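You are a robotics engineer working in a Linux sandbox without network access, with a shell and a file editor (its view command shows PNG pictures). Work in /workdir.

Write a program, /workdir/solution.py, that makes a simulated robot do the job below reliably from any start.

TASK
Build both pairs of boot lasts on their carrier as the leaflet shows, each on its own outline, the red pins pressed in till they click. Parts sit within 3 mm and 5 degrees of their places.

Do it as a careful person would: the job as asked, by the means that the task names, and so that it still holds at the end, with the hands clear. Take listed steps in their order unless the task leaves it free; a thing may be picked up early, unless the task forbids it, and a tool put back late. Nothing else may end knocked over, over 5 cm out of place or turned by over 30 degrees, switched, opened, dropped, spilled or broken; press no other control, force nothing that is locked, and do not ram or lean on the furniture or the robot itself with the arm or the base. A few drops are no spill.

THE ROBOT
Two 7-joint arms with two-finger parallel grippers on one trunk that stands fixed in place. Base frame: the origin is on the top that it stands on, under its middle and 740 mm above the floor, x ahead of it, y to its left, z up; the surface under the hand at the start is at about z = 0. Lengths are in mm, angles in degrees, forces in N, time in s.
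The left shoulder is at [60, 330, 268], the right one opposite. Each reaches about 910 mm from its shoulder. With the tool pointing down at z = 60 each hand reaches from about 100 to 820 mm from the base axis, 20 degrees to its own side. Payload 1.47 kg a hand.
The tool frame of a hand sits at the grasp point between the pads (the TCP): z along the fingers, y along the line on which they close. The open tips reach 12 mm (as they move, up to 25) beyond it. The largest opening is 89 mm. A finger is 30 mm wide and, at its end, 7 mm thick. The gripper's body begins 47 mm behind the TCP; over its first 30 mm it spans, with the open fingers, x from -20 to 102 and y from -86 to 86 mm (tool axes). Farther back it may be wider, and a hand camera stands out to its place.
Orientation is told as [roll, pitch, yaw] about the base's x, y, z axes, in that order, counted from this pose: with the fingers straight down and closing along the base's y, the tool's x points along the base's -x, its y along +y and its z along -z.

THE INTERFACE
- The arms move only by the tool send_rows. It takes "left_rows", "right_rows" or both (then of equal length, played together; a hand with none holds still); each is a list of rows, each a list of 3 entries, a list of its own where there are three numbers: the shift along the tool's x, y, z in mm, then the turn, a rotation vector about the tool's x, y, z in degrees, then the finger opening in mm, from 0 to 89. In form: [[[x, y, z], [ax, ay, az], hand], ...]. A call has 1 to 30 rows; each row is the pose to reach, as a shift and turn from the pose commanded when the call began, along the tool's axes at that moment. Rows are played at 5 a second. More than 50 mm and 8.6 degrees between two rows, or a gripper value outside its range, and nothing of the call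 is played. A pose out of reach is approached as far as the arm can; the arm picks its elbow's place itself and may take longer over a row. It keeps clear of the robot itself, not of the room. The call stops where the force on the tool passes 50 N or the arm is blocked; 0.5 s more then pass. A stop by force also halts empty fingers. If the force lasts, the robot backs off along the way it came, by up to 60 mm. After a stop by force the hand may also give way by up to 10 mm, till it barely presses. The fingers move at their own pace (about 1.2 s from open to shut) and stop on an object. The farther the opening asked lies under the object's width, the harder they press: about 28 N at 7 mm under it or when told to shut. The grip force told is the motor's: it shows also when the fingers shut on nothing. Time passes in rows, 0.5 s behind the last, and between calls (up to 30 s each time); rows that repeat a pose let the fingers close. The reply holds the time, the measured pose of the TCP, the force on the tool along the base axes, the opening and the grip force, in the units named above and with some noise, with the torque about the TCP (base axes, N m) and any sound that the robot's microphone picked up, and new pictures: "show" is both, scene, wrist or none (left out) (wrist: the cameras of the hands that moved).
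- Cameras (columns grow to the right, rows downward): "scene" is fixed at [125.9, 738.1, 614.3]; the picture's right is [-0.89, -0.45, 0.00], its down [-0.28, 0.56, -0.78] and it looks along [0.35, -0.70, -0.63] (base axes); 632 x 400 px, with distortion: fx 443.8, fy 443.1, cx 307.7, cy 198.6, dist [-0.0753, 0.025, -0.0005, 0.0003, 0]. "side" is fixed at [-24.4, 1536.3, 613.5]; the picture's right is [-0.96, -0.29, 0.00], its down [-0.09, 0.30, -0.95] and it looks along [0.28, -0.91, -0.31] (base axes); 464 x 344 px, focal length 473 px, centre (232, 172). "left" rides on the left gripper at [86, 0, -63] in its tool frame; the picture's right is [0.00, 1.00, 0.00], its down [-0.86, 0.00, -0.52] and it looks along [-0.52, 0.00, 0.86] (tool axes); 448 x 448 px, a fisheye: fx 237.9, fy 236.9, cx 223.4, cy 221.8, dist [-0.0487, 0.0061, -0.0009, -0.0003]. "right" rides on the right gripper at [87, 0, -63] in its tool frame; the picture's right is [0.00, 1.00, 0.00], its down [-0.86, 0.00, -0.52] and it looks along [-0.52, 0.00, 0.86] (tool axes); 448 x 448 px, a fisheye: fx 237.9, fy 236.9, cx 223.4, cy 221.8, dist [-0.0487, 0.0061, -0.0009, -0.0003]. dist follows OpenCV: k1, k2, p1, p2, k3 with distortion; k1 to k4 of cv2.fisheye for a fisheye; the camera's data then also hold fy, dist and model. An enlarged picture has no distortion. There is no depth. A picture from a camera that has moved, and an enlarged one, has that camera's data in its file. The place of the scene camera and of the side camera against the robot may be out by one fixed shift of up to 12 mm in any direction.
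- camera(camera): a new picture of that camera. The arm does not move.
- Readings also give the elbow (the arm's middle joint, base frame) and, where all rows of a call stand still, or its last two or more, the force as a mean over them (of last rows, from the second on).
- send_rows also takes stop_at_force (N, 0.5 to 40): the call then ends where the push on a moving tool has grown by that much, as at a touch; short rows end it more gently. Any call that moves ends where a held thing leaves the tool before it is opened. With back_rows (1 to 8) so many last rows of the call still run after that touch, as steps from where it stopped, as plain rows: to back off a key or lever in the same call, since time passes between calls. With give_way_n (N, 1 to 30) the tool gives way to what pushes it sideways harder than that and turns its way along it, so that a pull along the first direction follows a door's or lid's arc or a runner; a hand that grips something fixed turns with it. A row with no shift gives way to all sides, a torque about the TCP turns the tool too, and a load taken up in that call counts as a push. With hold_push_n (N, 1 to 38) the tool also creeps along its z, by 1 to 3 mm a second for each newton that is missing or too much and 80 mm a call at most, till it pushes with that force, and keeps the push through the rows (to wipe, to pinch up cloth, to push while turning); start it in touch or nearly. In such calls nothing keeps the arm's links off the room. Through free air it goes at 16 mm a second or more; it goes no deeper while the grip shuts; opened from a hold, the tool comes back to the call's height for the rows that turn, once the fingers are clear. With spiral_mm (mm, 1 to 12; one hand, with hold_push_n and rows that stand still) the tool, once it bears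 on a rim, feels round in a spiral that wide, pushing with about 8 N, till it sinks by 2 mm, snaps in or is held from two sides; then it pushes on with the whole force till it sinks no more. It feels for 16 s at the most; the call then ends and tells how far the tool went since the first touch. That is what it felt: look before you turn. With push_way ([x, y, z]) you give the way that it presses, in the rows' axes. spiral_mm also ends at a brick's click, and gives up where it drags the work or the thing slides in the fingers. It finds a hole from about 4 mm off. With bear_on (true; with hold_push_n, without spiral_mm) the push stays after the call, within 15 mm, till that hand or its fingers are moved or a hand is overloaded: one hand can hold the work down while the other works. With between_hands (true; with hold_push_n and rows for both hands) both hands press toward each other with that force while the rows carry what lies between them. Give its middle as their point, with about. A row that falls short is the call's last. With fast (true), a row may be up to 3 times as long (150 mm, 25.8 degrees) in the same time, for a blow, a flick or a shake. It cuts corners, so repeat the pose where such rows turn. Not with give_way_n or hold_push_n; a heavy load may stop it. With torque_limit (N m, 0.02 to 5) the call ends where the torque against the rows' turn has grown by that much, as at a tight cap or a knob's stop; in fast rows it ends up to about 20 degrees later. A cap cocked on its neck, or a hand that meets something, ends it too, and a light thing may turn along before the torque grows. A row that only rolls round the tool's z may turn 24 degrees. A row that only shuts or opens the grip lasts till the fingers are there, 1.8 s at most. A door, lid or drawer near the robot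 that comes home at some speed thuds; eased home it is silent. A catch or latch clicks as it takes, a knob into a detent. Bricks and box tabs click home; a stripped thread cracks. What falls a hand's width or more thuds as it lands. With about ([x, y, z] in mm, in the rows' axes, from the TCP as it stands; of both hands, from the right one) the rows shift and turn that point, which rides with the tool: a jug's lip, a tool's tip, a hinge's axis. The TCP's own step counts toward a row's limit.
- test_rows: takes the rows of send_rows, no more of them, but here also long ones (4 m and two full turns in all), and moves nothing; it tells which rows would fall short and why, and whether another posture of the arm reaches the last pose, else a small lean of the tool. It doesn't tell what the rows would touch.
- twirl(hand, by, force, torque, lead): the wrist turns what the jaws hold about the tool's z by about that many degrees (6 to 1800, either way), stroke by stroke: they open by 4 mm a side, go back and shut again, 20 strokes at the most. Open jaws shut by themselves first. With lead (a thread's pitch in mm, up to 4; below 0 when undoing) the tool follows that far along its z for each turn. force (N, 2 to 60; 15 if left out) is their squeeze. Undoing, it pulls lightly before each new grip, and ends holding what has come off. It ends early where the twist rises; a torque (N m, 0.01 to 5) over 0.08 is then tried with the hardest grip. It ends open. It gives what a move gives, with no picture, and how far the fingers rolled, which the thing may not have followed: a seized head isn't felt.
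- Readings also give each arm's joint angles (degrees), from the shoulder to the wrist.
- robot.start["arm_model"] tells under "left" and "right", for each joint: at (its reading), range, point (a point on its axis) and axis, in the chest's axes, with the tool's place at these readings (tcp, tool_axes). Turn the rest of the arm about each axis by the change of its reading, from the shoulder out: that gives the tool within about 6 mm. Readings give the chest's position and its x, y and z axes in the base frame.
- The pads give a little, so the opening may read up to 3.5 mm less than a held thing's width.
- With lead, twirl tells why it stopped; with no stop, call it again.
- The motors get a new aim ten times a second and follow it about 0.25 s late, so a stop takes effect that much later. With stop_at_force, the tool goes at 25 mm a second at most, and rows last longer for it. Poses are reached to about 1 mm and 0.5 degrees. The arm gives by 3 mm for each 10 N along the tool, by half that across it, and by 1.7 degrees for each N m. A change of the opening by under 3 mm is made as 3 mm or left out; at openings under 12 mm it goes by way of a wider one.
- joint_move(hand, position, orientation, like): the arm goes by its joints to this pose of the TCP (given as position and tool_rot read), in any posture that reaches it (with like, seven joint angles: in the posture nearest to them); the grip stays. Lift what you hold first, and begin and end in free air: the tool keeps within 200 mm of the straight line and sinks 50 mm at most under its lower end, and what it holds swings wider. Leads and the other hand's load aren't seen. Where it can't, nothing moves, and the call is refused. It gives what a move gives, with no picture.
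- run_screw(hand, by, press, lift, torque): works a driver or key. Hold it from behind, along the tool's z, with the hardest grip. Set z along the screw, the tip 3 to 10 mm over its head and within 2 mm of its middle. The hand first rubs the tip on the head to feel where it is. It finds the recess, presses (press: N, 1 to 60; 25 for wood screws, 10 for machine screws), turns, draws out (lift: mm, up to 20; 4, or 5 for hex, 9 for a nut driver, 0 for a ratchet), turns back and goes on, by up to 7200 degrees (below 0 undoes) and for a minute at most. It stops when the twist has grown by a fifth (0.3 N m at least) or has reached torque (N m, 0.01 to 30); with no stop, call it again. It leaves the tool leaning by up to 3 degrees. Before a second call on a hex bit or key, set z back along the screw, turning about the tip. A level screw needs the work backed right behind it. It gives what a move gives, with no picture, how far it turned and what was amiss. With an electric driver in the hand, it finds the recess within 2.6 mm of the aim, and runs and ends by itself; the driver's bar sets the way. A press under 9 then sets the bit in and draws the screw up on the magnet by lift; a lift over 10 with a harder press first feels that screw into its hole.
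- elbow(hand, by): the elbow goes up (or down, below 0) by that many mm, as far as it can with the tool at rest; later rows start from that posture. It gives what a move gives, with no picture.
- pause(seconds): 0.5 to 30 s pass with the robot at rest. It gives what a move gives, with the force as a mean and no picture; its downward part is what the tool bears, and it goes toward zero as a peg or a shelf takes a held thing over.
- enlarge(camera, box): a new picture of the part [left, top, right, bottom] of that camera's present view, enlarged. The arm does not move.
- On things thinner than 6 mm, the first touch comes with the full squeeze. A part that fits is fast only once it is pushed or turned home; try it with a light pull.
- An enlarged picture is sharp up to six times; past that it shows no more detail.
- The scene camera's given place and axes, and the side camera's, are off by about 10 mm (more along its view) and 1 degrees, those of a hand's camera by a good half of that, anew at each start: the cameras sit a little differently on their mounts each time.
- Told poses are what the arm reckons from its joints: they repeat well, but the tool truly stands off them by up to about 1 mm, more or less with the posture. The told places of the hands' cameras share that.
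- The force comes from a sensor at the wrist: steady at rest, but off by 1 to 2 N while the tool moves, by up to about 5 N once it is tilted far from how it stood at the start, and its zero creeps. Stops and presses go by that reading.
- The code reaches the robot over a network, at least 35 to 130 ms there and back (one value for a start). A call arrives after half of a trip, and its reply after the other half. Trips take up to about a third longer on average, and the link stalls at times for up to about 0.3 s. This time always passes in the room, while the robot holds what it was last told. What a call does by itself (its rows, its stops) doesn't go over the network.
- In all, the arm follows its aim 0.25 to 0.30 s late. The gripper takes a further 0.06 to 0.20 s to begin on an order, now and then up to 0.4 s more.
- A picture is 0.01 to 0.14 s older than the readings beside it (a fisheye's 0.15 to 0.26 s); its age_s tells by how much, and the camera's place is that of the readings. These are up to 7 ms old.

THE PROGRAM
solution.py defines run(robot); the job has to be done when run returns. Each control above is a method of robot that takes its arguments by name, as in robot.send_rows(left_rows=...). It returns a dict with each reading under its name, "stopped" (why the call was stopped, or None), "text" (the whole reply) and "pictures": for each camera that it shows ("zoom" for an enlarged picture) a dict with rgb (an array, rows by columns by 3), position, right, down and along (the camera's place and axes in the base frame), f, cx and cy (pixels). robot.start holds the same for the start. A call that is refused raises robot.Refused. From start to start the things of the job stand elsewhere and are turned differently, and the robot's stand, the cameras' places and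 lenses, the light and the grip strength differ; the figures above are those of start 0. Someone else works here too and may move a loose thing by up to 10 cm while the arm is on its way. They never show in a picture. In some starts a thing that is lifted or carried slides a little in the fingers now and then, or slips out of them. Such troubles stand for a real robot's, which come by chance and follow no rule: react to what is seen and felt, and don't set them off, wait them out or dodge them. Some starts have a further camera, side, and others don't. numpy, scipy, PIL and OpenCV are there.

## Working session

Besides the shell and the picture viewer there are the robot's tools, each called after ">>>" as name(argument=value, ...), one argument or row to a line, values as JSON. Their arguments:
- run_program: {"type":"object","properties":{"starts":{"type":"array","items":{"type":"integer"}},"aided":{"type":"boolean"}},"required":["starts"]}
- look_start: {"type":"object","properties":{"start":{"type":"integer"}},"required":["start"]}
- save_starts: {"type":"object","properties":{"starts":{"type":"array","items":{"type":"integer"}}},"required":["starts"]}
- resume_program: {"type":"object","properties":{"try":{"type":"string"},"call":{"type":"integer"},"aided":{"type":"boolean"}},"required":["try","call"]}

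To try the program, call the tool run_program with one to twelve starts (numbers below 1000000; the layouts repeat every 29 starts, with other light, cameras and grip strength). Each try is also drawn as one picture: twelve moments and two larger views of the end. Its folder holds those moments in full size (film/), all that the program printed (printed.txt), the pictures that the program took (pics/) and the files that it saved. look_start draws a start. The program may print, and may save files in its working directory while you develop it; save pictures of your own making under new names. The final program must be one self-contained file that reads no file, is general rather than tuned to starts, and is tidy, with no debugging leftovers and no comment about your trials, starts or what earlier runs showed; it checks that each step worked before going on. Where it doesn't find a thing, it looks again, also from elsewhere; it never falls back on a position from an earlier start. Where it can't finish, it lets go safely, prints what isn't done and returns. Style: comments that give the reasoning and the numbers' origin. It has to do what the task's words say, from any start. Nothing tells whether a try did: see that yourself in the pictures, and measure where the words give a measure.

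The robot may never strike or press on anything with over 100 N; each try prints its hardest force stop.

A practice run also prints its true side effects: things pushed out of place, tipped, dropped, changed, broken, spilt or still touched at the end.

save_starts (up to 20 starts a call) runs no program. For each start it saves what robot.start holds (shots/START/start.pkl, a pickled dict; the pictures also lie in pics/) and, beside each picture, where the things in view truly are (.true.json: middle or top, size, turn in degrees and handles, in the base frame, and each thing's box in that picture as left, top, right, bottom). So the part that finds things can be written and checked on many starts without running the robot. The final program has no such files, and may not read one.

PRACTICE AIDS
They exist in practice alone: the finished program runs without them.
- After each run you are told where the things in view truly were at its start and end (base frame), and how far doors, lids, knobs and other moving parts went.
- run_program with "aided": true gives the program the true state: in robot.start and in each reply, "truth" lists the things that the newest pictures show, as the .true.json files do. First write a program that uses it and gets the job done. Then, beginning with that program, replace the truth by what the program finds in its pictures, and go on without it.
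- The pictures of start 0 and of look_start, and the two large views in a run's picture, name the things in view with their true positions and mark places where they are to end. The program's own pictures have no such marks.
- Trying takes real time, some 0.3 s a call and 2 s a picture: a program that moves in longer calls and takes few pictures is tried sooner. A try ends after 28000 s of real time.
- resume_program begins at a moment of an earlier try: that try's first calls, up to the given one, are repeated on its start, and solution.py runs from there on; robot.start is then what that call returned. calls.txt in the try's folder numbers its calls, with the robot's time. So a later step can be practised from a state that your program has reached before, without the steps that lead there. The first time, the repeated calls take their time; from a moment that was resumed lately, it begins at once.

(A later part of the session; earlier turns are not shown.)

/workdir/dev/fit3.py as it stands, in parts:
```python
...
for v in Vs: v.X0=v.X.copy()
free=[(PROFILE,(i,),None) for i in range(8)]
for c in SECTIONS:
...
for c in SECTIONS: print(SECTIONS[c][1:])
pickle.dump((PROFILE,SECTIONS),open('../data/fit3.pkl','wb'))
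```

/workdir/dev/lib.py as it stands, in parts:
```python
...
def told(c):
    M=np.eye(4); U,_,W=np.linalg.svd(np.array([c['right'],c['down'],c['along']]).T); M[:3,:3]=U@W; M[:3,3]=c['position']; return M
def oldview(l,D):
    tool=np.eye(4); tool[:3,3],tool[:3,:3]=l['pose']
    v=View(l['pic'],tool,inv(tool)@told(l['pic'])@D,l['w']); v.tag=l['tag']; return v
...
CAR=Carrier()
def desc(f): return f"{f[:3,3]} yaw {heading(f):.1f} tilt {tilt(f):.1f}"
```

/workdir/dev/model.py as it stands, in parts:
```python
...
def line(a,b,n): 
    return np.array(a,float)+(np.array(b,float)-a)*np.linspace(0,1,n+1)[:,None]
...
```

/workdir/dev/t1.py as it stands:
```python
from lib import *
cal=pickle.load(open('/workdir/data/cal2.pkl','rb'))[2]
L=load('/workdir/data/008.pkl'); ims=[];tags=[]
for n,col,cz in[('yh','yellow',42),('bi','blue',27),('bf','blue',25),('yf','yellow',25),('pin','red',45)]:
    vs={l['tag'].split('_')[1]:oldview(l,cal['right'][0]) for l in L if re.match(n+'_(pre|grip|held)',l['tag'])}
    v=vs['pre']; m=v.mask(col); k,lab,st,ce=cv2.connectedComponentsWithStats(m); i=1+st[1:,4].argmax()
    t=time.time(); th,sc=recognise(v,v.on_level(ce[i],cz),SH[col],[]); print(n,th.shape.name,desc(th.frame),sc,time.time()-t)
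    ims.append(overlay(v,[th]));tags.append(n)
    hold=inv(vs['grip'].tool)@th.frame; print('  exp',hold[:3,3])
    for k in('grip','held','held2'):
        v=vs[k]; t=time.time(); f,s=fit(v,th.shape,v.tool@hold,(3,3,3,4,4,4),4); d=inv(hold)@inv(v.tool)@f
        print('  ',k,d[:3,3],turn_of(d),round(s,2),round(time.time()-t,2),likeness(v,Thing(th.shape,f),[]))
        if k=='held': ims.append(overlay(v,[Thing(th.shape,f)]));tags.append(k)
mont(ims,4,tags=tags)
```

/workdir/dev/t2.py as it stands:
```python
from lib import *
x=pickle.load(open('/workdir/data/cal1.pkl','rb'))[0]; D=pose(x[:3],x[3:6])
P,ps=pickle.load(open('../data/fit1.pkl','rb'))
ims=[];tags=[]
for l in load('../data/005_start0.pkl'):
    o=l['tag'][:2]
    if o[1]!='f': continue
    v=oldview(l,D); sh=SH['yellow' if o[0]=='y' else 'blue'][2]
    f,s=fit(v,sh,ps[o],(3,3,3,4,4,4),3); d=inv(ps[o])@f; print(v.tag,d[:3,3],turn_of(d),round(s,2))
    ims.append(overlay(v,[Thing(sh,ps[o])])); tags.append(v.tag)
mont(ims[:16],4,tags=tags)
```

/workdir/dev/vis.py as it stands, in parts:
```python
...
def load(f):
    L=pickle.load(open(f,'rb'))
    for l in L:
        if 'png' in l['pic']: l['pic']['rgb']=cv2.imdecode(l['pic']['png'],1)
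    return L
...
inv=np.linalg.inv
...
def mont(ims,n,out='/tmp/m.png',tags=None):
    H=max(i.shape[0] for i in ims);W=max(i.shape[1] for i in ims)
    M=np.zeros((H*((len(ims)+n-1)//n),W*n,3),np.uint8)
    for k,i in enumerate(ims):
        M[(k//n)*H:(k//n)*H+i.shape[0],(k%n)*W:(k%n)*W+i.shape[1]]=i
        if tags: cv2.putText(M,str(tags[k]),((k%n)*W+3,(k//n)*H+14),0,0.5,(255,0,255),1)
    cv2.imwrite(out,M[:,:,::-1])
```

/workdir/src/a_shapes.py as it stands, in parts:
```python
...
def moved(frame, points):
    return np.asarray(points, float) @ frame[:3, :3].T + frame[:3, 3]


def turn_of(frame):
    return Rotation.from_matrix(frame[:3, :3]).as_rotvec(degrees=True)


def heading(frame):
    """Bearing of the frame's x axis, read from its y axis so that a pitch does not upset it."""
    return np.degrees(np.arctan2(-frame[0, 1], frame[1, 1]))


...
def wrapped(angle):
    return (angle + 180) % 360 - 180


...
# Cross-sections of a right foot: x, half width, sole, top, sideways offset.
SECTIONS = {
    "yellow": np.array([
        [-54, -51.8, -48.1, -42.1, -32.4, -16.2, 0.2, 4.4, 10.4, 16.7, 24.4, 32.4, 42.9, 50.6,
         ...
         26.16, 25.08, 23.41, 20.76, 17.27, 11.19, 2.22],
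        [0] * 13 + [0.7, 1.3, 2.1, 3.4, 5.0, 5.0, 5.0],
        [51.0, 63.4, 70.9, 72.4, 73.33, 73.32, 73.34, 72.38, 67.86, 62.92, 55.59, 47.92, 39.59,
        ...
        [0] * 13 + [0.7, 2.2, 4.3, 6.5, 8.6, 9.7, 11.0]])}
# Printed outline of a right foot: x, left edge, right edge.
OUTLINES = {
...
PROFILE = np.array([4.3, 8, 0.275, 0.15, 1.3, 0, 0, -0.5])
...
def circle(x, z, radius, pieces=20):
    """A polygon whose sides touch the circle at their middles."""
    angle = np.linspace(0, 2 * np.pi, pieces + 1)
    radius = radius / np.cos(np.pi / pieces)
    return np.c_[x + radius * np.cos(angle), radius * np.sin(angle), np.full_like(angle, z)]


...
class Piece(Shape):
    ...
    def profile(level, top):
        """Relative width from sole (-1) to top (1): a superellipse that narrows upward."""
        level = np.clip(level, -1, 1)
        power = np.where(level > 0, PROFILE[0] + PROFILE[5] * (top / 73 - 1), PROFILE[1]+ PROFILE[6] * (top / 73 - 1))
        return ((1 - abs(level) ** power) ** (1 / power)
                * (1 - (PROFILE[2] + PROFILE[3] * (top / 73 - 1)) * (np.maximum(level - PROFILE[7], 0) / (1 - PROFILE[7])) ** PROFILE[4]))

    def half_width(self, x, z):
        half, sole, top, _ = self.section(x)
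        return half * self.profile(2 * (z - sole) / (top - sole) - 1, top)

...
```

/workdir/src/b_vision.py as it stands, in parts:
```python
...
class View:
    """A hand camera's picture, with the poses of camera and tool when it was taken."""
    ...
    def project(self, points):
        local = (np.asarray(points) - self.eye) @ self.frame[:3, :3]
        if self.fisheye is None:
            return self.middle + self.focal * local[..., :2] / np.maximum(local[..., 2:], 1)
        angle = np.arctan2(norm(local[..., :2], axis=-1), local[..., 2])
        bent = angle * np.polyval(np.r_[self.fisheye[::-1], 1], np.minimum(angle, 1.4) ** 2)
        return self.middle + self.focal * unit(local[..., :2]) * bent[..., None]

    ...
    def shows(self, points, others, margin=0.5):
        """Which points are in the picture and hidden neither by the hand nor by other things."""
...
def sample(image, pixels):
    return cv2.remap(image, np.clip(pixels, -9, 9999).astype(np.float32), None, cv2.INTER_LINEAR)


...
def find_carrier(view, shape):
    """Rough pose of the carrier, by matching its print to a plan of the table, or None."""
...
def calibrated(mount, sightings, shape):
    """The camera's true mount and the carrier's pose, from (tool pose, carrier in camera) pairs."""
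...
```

```bash
cd /workdir/dev && sed -i 's/for i in range(8)\]/for i in (0,1,2,3,4,7)]/' fit3.py && python3 fit3.py | tail -10 && python3 - <<'EOF'
import pickle,re,textwrap,numpy as np
P,S=pickle.load(open('../data/fit3.pkl','rb'))
s=open('../src/a_shapes.py').read()
def row(r,nd,zeros=0):
    txt=('[0] * 13 + ' if zeros else '')+'['+', '.join(f'{max(v,0) if zeros else v:.{nd}f}'.rstrip('0').rstrip('.') for v in r[zeros:])+']'
    return '\n'.join(textwrap.wrap(txt,98,initial_indent=' '*8,subsequent_indent=' '*9))
tab='SECTIONS = {\n'+',\n'.join(f'    "{c}": np.array([\n'+',\n'.join([row(t[0],1),row(t[1],2),row(t[2],1,13),row(t[3],1),row(t[4],1,13)])+'])' for c,t in S.items())+'}\n'
s=s[:s.index('SECTIONS = {')]+tab+s[s.index('# Printed outline'):]
s=re.sub(r'PROFILE = np.*\n','',s)
a=s.index("        power = np.where(level > 0, PROFILE"); b=s.index("    def half_width")
s=s[:a]+f'''        power = np.where(level > 0, {P[0]:.2f}, {P[1]:.2f})
        taper = (top - {73*(1-P[2]/P[3]):.1f}) / {73/P[3]*(1-P[7])**P[4]:.0f} * np.maximum(level + {-P[7]:.2f}, 0) ** {P[4]:.2f}
        return (1 - abs(level) ** power) ** (1 / power) * (1 - taper)

'''+s[b:]
open('../src/a_shapes.py','w').write(s)
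EOF
sed -n 56,82p ../src/a_shapes.py; grep -n "taper\|power" ../src/a_shapes.py; python3 t2.py; python3 t1.py
```

```text
3 [0.21 0.41 0.71] [ 4.44  6.53  0.33  0.45  1.37  0.    0.   -0.6 ]
[ 4.439  6.532  0.326  0.446  1.373  0.     0.    -0.603]
[[ 3.89  8.25 12.37 15.23 17.45 18.99 20.18 20.68 21.54 22.41 23.45 24.54 25.52 25.77 25.86 24.57 21.18 17.36 10.71  2.05]
 [ 0.    0.    0.    0.    0.    0.    0.    0.    0.    0.    0.    0.    0.    0.26  0.45  0.96  1.91  2.9   4.14  4.87]
 [50.37 63.39 70.86 72.7  73.81 73.7  73.47 72.5  67.91 62.74 55.54 47.85 39.23 35.06 31.83 28.59 25.83 23.07 19.36 11.65]
 [ 0.    0.    0.    0.    0.    0.    0.    0.    0.    0.    0.    0.    0.    0.74  1.92  4.01  6.43  8.28 10.19 11.2 ]]
[[ 4.26  9.37 13.99 16.87 18.59 20.16 21.73 22.23 23.12 24.1  25.18 26.39 27.43 27.6  27.73 27.62 24.7  20.4  13.54  3.01]
 [ 0.    0.    0.    0.    0.    0.    0.    0.    0.    0.    0.    0.    0.    0.24  0.42  0.83  1.83  3.01  4.24  5.03]
 [51.28 64.56 71.   72.67 73.49 73.75 73.24 72.56 68.18 62.86 55.39 47.4  39.35 36.06 33.59 30.65 27.38 24.24 20.27 11.84]
 [ 0.    0.    0.    0.    0.    0.    0.    0.    0.    0.    0.    0.    0.    0.55  1.72  3.82  6.17  8.07  9.86 11.18]]
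def turned_about(point, turn):
    return pose(point, turn) @ pose(-np.asarray(point, float))


# ---------------------------------------------------------------- shapes
# All sizes were measured in calibrated close-ups. A last's frame has its origin on the
# sole at the heel piece's flat front, x toward the toe and z up. Its three pieces share
# that frame, so a piece is home when its pose equals that of its seat.

# Cross-sections of a right foot: x, half width, sole, top, sideways offset.
SECTIONS = {
    "yellow": np.array([
        [-54, -51.8, -48.1, -42.1, -32.4, -16.2, 0.2, 4.4, 10.4, 16.7, 24.4, 32.4, 42.9, 50.6,
         58.4, 68.6, 77.9, 85.1, 90.8, 94.4],
        [3.89, 8.25, 12.37, 15.23, 17.45, 18.99, 20.18, 20.68, 21.54, 22.41, 23.45, 24.54, 25.52,
         25.77, 25.86, 24.57, 21.18, 17.36, 10.71, 2.05],
        [0] * 13 + [0.3, 0.4, 1, 1.9, 2.9, 4.1, 4.9],
        [50.4, 63.4, 70.9, 72.7, 73.8, 73.7, 73.5, 72.5, 67.9, 62.7, 55.5, 47.8, 39.2, 35.1, 31.8,
         28.6, 25.8, 23.1, 19.4, 11.7],
        [0] * 13 + [0.7, 1.9, 4, 6.4, 8.3, 10.2, 11.2]]),
    "blue": np.array([
        [-60, -57.6, -53.4, -46.8, -36, -18, 0.2, 4.4, 10.4, 16.7, 24.4, 32.4, 42.9, 52.7, 62.6,
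         75.6, 87.4, 96.6, 103.8, 108.4],
        [4.26, 9.37, 13.99, 16.87, 18.59, 20.16, 21.73, 22.23, 23.12, 24.1, 25.18, 26.39, 27.43,
         27.6, 27.73, 27.62, 24.7, 20.4, 13.54, 3.01],
        [0] * 13 + [0.2, 0.4, 0.8, 1.8, 3, 4.2, 5],
        [51.3, 64.6, 71, 72.7, 73.5, 73.7, 73.2, 72.6, 68.2, 62.9, 55.4, 47.4, 39.4, 36.1, 33.6,
198:        power = np.where(level > 0, 4.44, 6.53)
199:        taper = (top - 19.6) / 313 * np.maximum(level + 0.60, 0) ** 1.37
200:        return (1 - abs(level) ** power) ** (1 / power) * (1 - taper)
230:                segment((*back, low + 4), (*back, high), 12),       # the lowest 4 mm taper
yf_-285_35 [ 0.18  0.19 -0.8 ] [-0.06 -0.16 -0.27] 0.97
bf_-285_35 [-0.12  0.67 -0.83] [ 0.26 -0.07 -0.11] 0.98
yf_-240_59 [ 0.05  0.52 -0.6 ] [ 0.27 -0.11 -0.37] 0.92
bf_-240_59 [-0.07  0.44 -0.3 ] [-0.02  0.05 -0.24] 0.98
yf_-195_40 [0.29 0.3  0.43] [ 0.22 -0.22 -0.23] 0.83
bf_-195_40 [-0.46  0.53 -0.08] [ 0.04 -0.01 -0.03] 0.98
yf_-150_59 [-0.27  0.3  -0.01] [-0.25 -0.06 -0.04] 0.97
bf_-150_59 [-0.65  0.48 -0.11] [-0.03  0.06 -0.06] 0.99
yf_-105_88 [-0.37  0.63 -0.22] [ 0.09 -0.25 -0.36] 0.9
bf_-105_88 [-0.45  0.78  0.08] [ 0.21 -0.33 -0.04] 0.99
yf_-105_35 [-0.29 -0.26 -0.01] [-0.03  0.14 -0.28] 0.98
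bf_-105_35 [-0.51  0.12  0.01] [ 0.24  0.12 -0.18] 0.99
yf_-60_59 [-0.21 -0.06  0.14] [ 0.12 -0.13 -0.18] 0.91
bf_-60_59 [-0.27 -0.    0.01] [ 0.05 -0.1   0.08] 0.98
yf_-15_50 [-0.02 -0.19 -0.18] [-0.   -0.08 -0.33] 0.93
bf_-15_50 [-0.14  0.11 -0.02] [ 0.07 -0.22 -0.01] 0.99
yf_20_59 [ 0.15  0.1  -0.33] [ 0.31 -0.15 -0.38] 0.92
bf_20_59 [-0.17 -0.15  0.06] [-0.08 -0.18 -0.06] 0.99
yh yellow heel piece [ 556.87 -226.35    4.68] yaw 7.2 tilt 0.2 0.9967105263157895 0.7442116737365723
  exp [19.75 -0.46 36.09]
   grip [ 0.05 -0.4   0.05] [ 0.08  0.09 -0.61] 0.95 0.02 1.0
   held [ 0.24 -0.48  0.25] [ 0.09  0.07 -0.66] 0.94 0.02 1.0
   held2 [ 0.3  -0.47  0.18] [ 0.14 -0.28 -0.5 ] 0.95 0.03 1.0
bi blue instep block [ 413.68 -248.85  -25.59] yaw 6.1 tilt 0.3 0.9413919413919414 0.7505297660827637
  exp [-23.42  -0.19  56.65]
   grip [ 0.44 -0.48  0.31] [-0.5  -0.05  0.15] 0.83 0.02 0.9319148936170213
   held [ 0.39 -0.07  0.34] [-0.29  0.01 -0.14] 0.89 0.02 0.9787234042553191
   held2 [ 0.41 -0.11  0.31] [-0.33 -0.11 -0.12] 0.86 0.03 0.9829787234042553
bf blue left forepart [ 281.66 -380.34    7.65] yaw 10.2 tilt 3.3 0.9717741935483871 0.830618143081665
  exp [-32.93  -1.29  27.61]
   grip [ 0.21 -1.78 -0.59] [-0.03 -0.09  0.4 ] 0.98 0.02 0.992
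   held [-0.3  -1.8  -0.55] [0.   0.09 0.29] 0.98 0.02 0.992
   held2 [ 0.2  -1.81 -0.62] [-0.07  0.13  0.27] 0.99 0.02 0.992
yf yellow left forepart [ 264.65 -276.17    4.98] yaw 12.3 tilt 0.5 0.9918367346938776 0.7854716777801514
  exp [-30.72  -1.72  29.07]
   grip [-0.45 -1.44 -0.24] [-0.64  0.05 -0.17] 0.95 0.02 0.9916247906197655
   held [-1.39  0.9   0.35] [-0.05 -0.62 -0.68] 0.01 0.02 0.1638655462184874
   held2 [-0.2  -2.09  0.3 ] [0.01 0.5  0.75] 0.01 0.02 0.12596899224806202
pin red pin [ 397.64 -307.41    4.75] yaw -8.5 tilt 2.7 0.9238095238095239 0.1560685634613037
  exp [-9.63  1.02 60.03]
   grip [-4.43 -0.83  2.23] [-3.67  9.6  -0.17] 0.83 0.02 0.8019323671497585
   held [ 0.42  0.86 -0.52] [ 0.08 -2.24 -0.04] 1.0 0.02 0.9082125603864735
   held2 [ 0.52  0.95 -0.78] [ 0.21 -2.15 -0.06] 1.0 0.02 0.9855072463768116
```

```bash
cd /workdir/dev && cat > t3.py <<'EOF'
from lib import *
import json
out=pickle.load(open('../data/cal2.pkl','rb'))[2]
L=load('../data/006.pkl')
for h in('left','right'):
  for tag in('car','carz'):
    vs=[oldview(l,np.eye(4)) for l in L if l['hand']==h and l['tag']==tag]; v0=[oldview(l,np.eye(4)) for l in L if l['hand']==h and l['tag']=='car'][0]
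    t=time.time(); C=find_carrier(v0,CAR); mount=inv(v0.tool)@v0.frame; S=[]
    for v in vs:
        f,s=fit(v,CAR,C,(15,15,15,2,2,5),20); S.append((v.tool,inv(v.frame)@f))
        if tag=='carz' and h=='left': print(desc(f),round(s,2),desc(v.tool))
    for sel in(S,S[:4],S[:6:2],S[1:6:2]):
        m,c,r=calibrated(mount,sel,CAR); d=inv(mount@out[h][0])@m; print(h,tag,len(sel),d[:3,3],turn_of(d),desc(c),round(r,2))
for n in range(0,29):
    s=pickle.load(open(f'../shots/{n}/start.pkl','rb')); tr=[t for t in json.load(open(f'../shots/{n}/pics/000_scene.true.json'))['things'] if t['name']=='last carrier'][0]; o=f'{n} '
    for h in('left','right'):
        tool=np.eye(4); tool[:3,3]=s[h+'_position']; tool[:3,:3]=Rotation.from_euler('xyz',s[h+'_tool_rot'],degrees=True).as_matrix()@np.diag([-1,1,-1])
        v=View(s['pictures'][h],tool,inv(tool)@told(s['pictures'][h]),89); t=time.time(); C=find_carrier(v,CAR)
        if C is None: o+=' none'; continue
        f,sh=fit(v,CAR,C,(15,15,15,2,2,5),20); o+=f" | {f[:2,3]-tr['centre'][:2]} {wrapped(heading(f)-tr['yaw']):.1f} sh {sh:.2f} t {time.time()-t:.1f}"
    print(o)
EOF
python3 t3.py
```

```text
left car 9 [-0.04  0.69 -0.02] [ 0.04  0.04 -0.09] [406.01  -1.16  12.32] yaw -79.4 tilt 0.1 0.17
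left car 4 [ 0.92  0.23 -0.09] [-0.08 -0.08  0.01] [405.65  -0.88  12.49] yaw -79.5 tilt 0.1 0.1
left car 3 [-0.75  1.17  0.59] [ 0.09  0.25 -0.42] [405.96  -0.65  12.02] yaw -79.0 tilt 0.0 0.08
left car 3 [ 0.35  0.77 -0.03] [ 0.08 -0.03 -0.06] [405.96  -1.19  12.32] yaw -79.5 tilt 0.0 0.08
[405.01  -4.67  16.  ] yaw -79.3 tilt 0.2 1.0 [327.4  29.4 226.5] yaw -19.9 tilt 179.9
[407.15  -4.47  16.68] yaw -79.4 tilt 0.3 1.0 [334.2  38.1 129.7] yaw 19.7 tilt 166.1
[409.52  -1.79  16.22] yaw -79.4 tilt 0.3 1.0 [407.7 -73.7 115.2] yaw 59.9 tilt 179.8
[409.77   1.16  15.45] yaw -79.3 tilt 0.2 1.0 [403.8   3.3 212.8] yaw 90.0 tilt 158.7
[408.08   2.15  16.3 ] yaw -79.4 tilt 0.3 1.0 [405.2  44.3 115.7] yaw 134.9 tilt 179.9
[405.36   2.49  15.98] yaw -79.4 tilt 0.3 0.99 [474.4  -3.  201.2] yaw 179.9 tilt 179.9
[404.04   2.26  16.04] yaw -79.3 tilt 0.3 1.0 [404.7 -61.8 115.6] yaw 179.9 tilt 163.9
[403.01   0.44  16.26] yaw -79.4 tilt 0.4 0.98 [426.8  17.1 132.5] yaw -134.9 tilt 179.8
[402.32  -1.62  16.36] yaw -79.4 tilt 0.4 0.97 [413.7  67.5 201.4] yaw -94.9 tilt 179.8
left carz 9 [-0.23  0.36  0.22] [ 0.03  0.03 -0.06] [406.08  -1.16  12.25] yaw -79.4 tilt 0.0 0.14
left carz 4 [ 0.38 -0.21  0.36] [-0.08 -0.06 -0.04] [405.87  -1.03  12.17] yaw -79.5 tilt 0.1 0.06
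left carz 3 [-0.56  0.49  0.59] [ 0.03  0.13 -0.26] [406.11  -0.86  12.02] yaw -79.2 tilt 0.0 0.05
left carz 3 [-0.3   0.46  0.19] [ 0.08  0.05 -0.02] [405.97  -1.26  12.19] yaw -79.5 tilt 0.0 0.07
right car 9 [ 0.18  0.41 -0.14] [-0.06  0.03 -0.04] [406.75  -1.18  11.77] yaw -79.5 tilt 0.0 0.16
right car 4 [ 0.02  1.18 -0.45] [ 0.04  0.05 -0.13] [406.64  -1.34  12.28] yaw -79.4 tilt 0.1 0.11
right car 3 [ 0.14  0.93 -0.32] [ 0.01 -0.   -0.01] [406.7   -1.31  12.02] yaw -79.6 tilt 0.0 0.08
right car 3 [-0.59  0.27 -0.26] [-0.13  0.19 -0.36] [406.83  -1.34  12.17] yaw -79.2 tilt 0.0 0.09
right carz 9 [ 0.12  0.25 -0.01] [-0.05 -0.01  0.01] [406.78  -1.15  11.79] yaw -79.6 tilt 0.0 0.15
right carz 4 [ 0.09  0.58 -0.05] [ 0.02 -0.01 -0.05] [406.63  -1.16  11.99] yaw -79.5 tilt 0.1 0.11
right carz 3 [ 0.1   0.27 -0.23] [-0.05 -0.04  0.19] [406.71  -1.11  12.03] yaw -79.7 tilt 0.1 0.08
right carz 3 [-0.95  0.14 -0.13] [-0.1   0.2  -0.31] [406.81  -1.32  12.1 ] yaw -79.2 tilt 0.0 0.08
0  | [-3.18 -2.91] -0.2 sh 1.00 t 0.7 | [-11.67   2.08] -0.1 sh 0.96 t 0.7
1  | [ 0.45 -4.82] -0.3 sh 1.00 t 0.7 | [ 0.86 -6.06] -0.0 sh 1.00 t 0.6
2  | [11.39 -2.64] -0.4 sh 0.97 t 0.7 | [-2.92 -0.75] -1.0 sh 0.73 t 0.6
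3  | [6.33 0.09] 0.3 sh 1.00 t 0.7 | [-15.38  -2.24] 0.2 sh 1.00 t 0.7
4  | [-0.28 -2.9 ] 0.3 sh 0.98 t 0.7 | [-15.67  -0.24] 1.1 sh 0.92 t 0.7
5  | [-2.19  0.62] 0.4 sh 1.00 t 0.7 | [ 0.27 -9.37] -0.7 sh 1.00 t 0.6
6  | [10.13 -6.73] -0.4 sh 1.00 t 0.6 | [ 8.74 -2.12] -0.8 sh 1.00 t 0.7
7  | [-7.25  1.16] -0.7 sh 1.00 t 0.7 | [ 0.88 -1.85] -0.4 sh 0.97 t 0.7
8  | [ 0.29 -3.17] 0.2 sh 1.00 t 0.7 | [-4.92 -3.66] 0.6 sh 0.86 t 0.7
9  | [-1.91 -0.58] 0.5 sh 1.00 t 0.7 | [-2.84  8.82] 0.6 sh 0.99 t 0.7
10  | [-8.78  4.98] -0.3 sh 1.00 t 0.7 | [-4.16  2.69] -0.1 sh 1.00 t 0.7
11  | [ 0.33 -4.64] -0.4 sh 1.00 t 0.7 | [ 0.18 -2.69] 0.1 sh 0.99 t 0.7
12  | [-4.22 -0.94] 0.1 sh 1.00 t 0.7 | [-4.59 -4.45] 0.2 sh 0.85 t 0.7
13  | [ 2.27 -2.27] -0.6 sh 0.91 t 0.7 | [-3.86  3.05] 0.3 sh 0.99 t 0.7
14  | [-2.88 -7.5 ] -0.4 sh 1.00 t 0.7 | [-4.15  2.65] -0.0 sh 0.99 t 0.7
15  | [ 0.35 -0.96] -0.3 sh 1.00 t 0.7 | [-0.4   2.52] 0.0 sh 0.97 t 0.7
16  | [-9.04  3.94] -0.1 sh 1.00 t 0.7 | [-0.8   4.37] -0.3 sh 1.00 t 0.7
17  | [ -3.19 -10.57] -0.2 sh 1.00 t 0.7 | [-7.79 -2.82] 0.1 sh 0.93 t 0.7
18  | [ 1.03 -4.84] 0.5 sh 1.00 t 0.7 | [-5.18  7.13] 0.6 sh 0.98 t 0.7
19  | [-2.36 -3.78] 0.1 sh 1.00 t 0.7 | [2.52 8.8 ] 0.4 sh 1.00 t 0.7
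20  | [7.29 2.98] 0.4 sh 1.00 t 0.7 | [0.55 1.52] 0.2 sh 1.00 t 0.7
21  | [-7.01 -5.24] 0.4 sh 1.00 t 0.7 | [-3.63 -1.32] 0.9 sh 0.99 t 0.6
22  | [6.14 8.74] -0.4 sh 1.00 t 0.6 | [ 9.72 -0.7 ] -0.2 sh 0.90 t 0.7
23  | [ 6.23 -0.24] 0.2 sh 1.00 t 0.7 | [-1.93 -3.44] 0.1 sh 0.97 t 0.7
24  | [-0.64 -0.51] -0.6 sh 0.90 t 0.7 | [-5.96  1.73] -0.1 sh 1.00 t 0.7
25  | [-3.02  3.14] 0.7 sh 0.91 t 0.7 | [2.91 1.28] 0.6 sh 1.00 t 0.7
26  | [ 7.18 -0.83] -0.2 sh 1.00 t 0.7 | [-4.13  2.22] 0.5 sh 0.99 t 0.7
27  | [-4.73  4.75] -0.1 sh 1.00 t 0.7 | [ 0.35 -7.91] -0.5 sh 1.00 t 0.7
28  | [-1.49 -4.11] -0.3 sh 0.99 t 0.7 | [-5.37  2.72] -0.4 sh 1.00 t 0.7
```

```bash
cd /workdir/dev && cat > t4.py <<'EOF'
from lib import *
import json
ims=[]
for n in range(0,29):
    s=pickle.load(open(f'../shots/{n}/start.pkl','rb')); tr=json.load(open(f'../shots/{n}/pics/000_scene.true.json'))['things']
    c=s['pictures']['scene']; M=told(c); res=4
    y,x=np.meshgrid(np.arange(600,-750,-res),np.arange(800,-50,-res)); q=moved(inv(M),np.dstack([x,y,0*x]))
    uv=cv2.projectPoints(q.reshape(-1,3),np.zeros(3),np.zeros(3),np.array([[c['f'],0,c['cx']],[0,c.get('fy',c['f']),c['cy']],[0,0,1]]),np.array(c.get('dist',[0.]*5)))[0].reshape(*x.shape,2)
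    im=sample(c['rgb'],uv)
    for h in('left','right'):
        tool=np.eye(4); tool[:3,3]=s[h+'_position']; tool[:3,:3]=Rotation.from_euler('xyz',s[h+'_tool_rot'],degrees=True).as_matrix()@np.diag([-1,1,-1])
        v=View(s['pictures'][h],tool,inv(tool)@told(s['pictures'][h]),89); P=np.dstack([x,y,0*x]).astype(float)
        ok=v.shows(P.reshape(-1,3),[]).reshape(x.shape)&(norm(v.project(P)-222,axis=2)<215)&((y>(s['left_position'][1]+s['right_position'][1])/2)==(h=='left'))
        im[ok]=sample(v.rgb,v.project(P))[ok]
    for t in tr:
        if 'heel' in t['name']:
            a=np.radians(t['yaw']); p=np.array(t['centre'][:2]); e=p+123*np.array([np.cos(a),np.sin(a)]); f=lambda p:(int((600-p[1])/res),int((800-p[0])/res))
            cv2.line(im,f(p),f(e),(255,0,255),1); cv2.circle(im,f(p),3,(255,0,255),-1)
    ims.append(im)
mont(ims,5,tags=list(range(29)))
EOF
python3 t4.py
```

```text
(no output)
```

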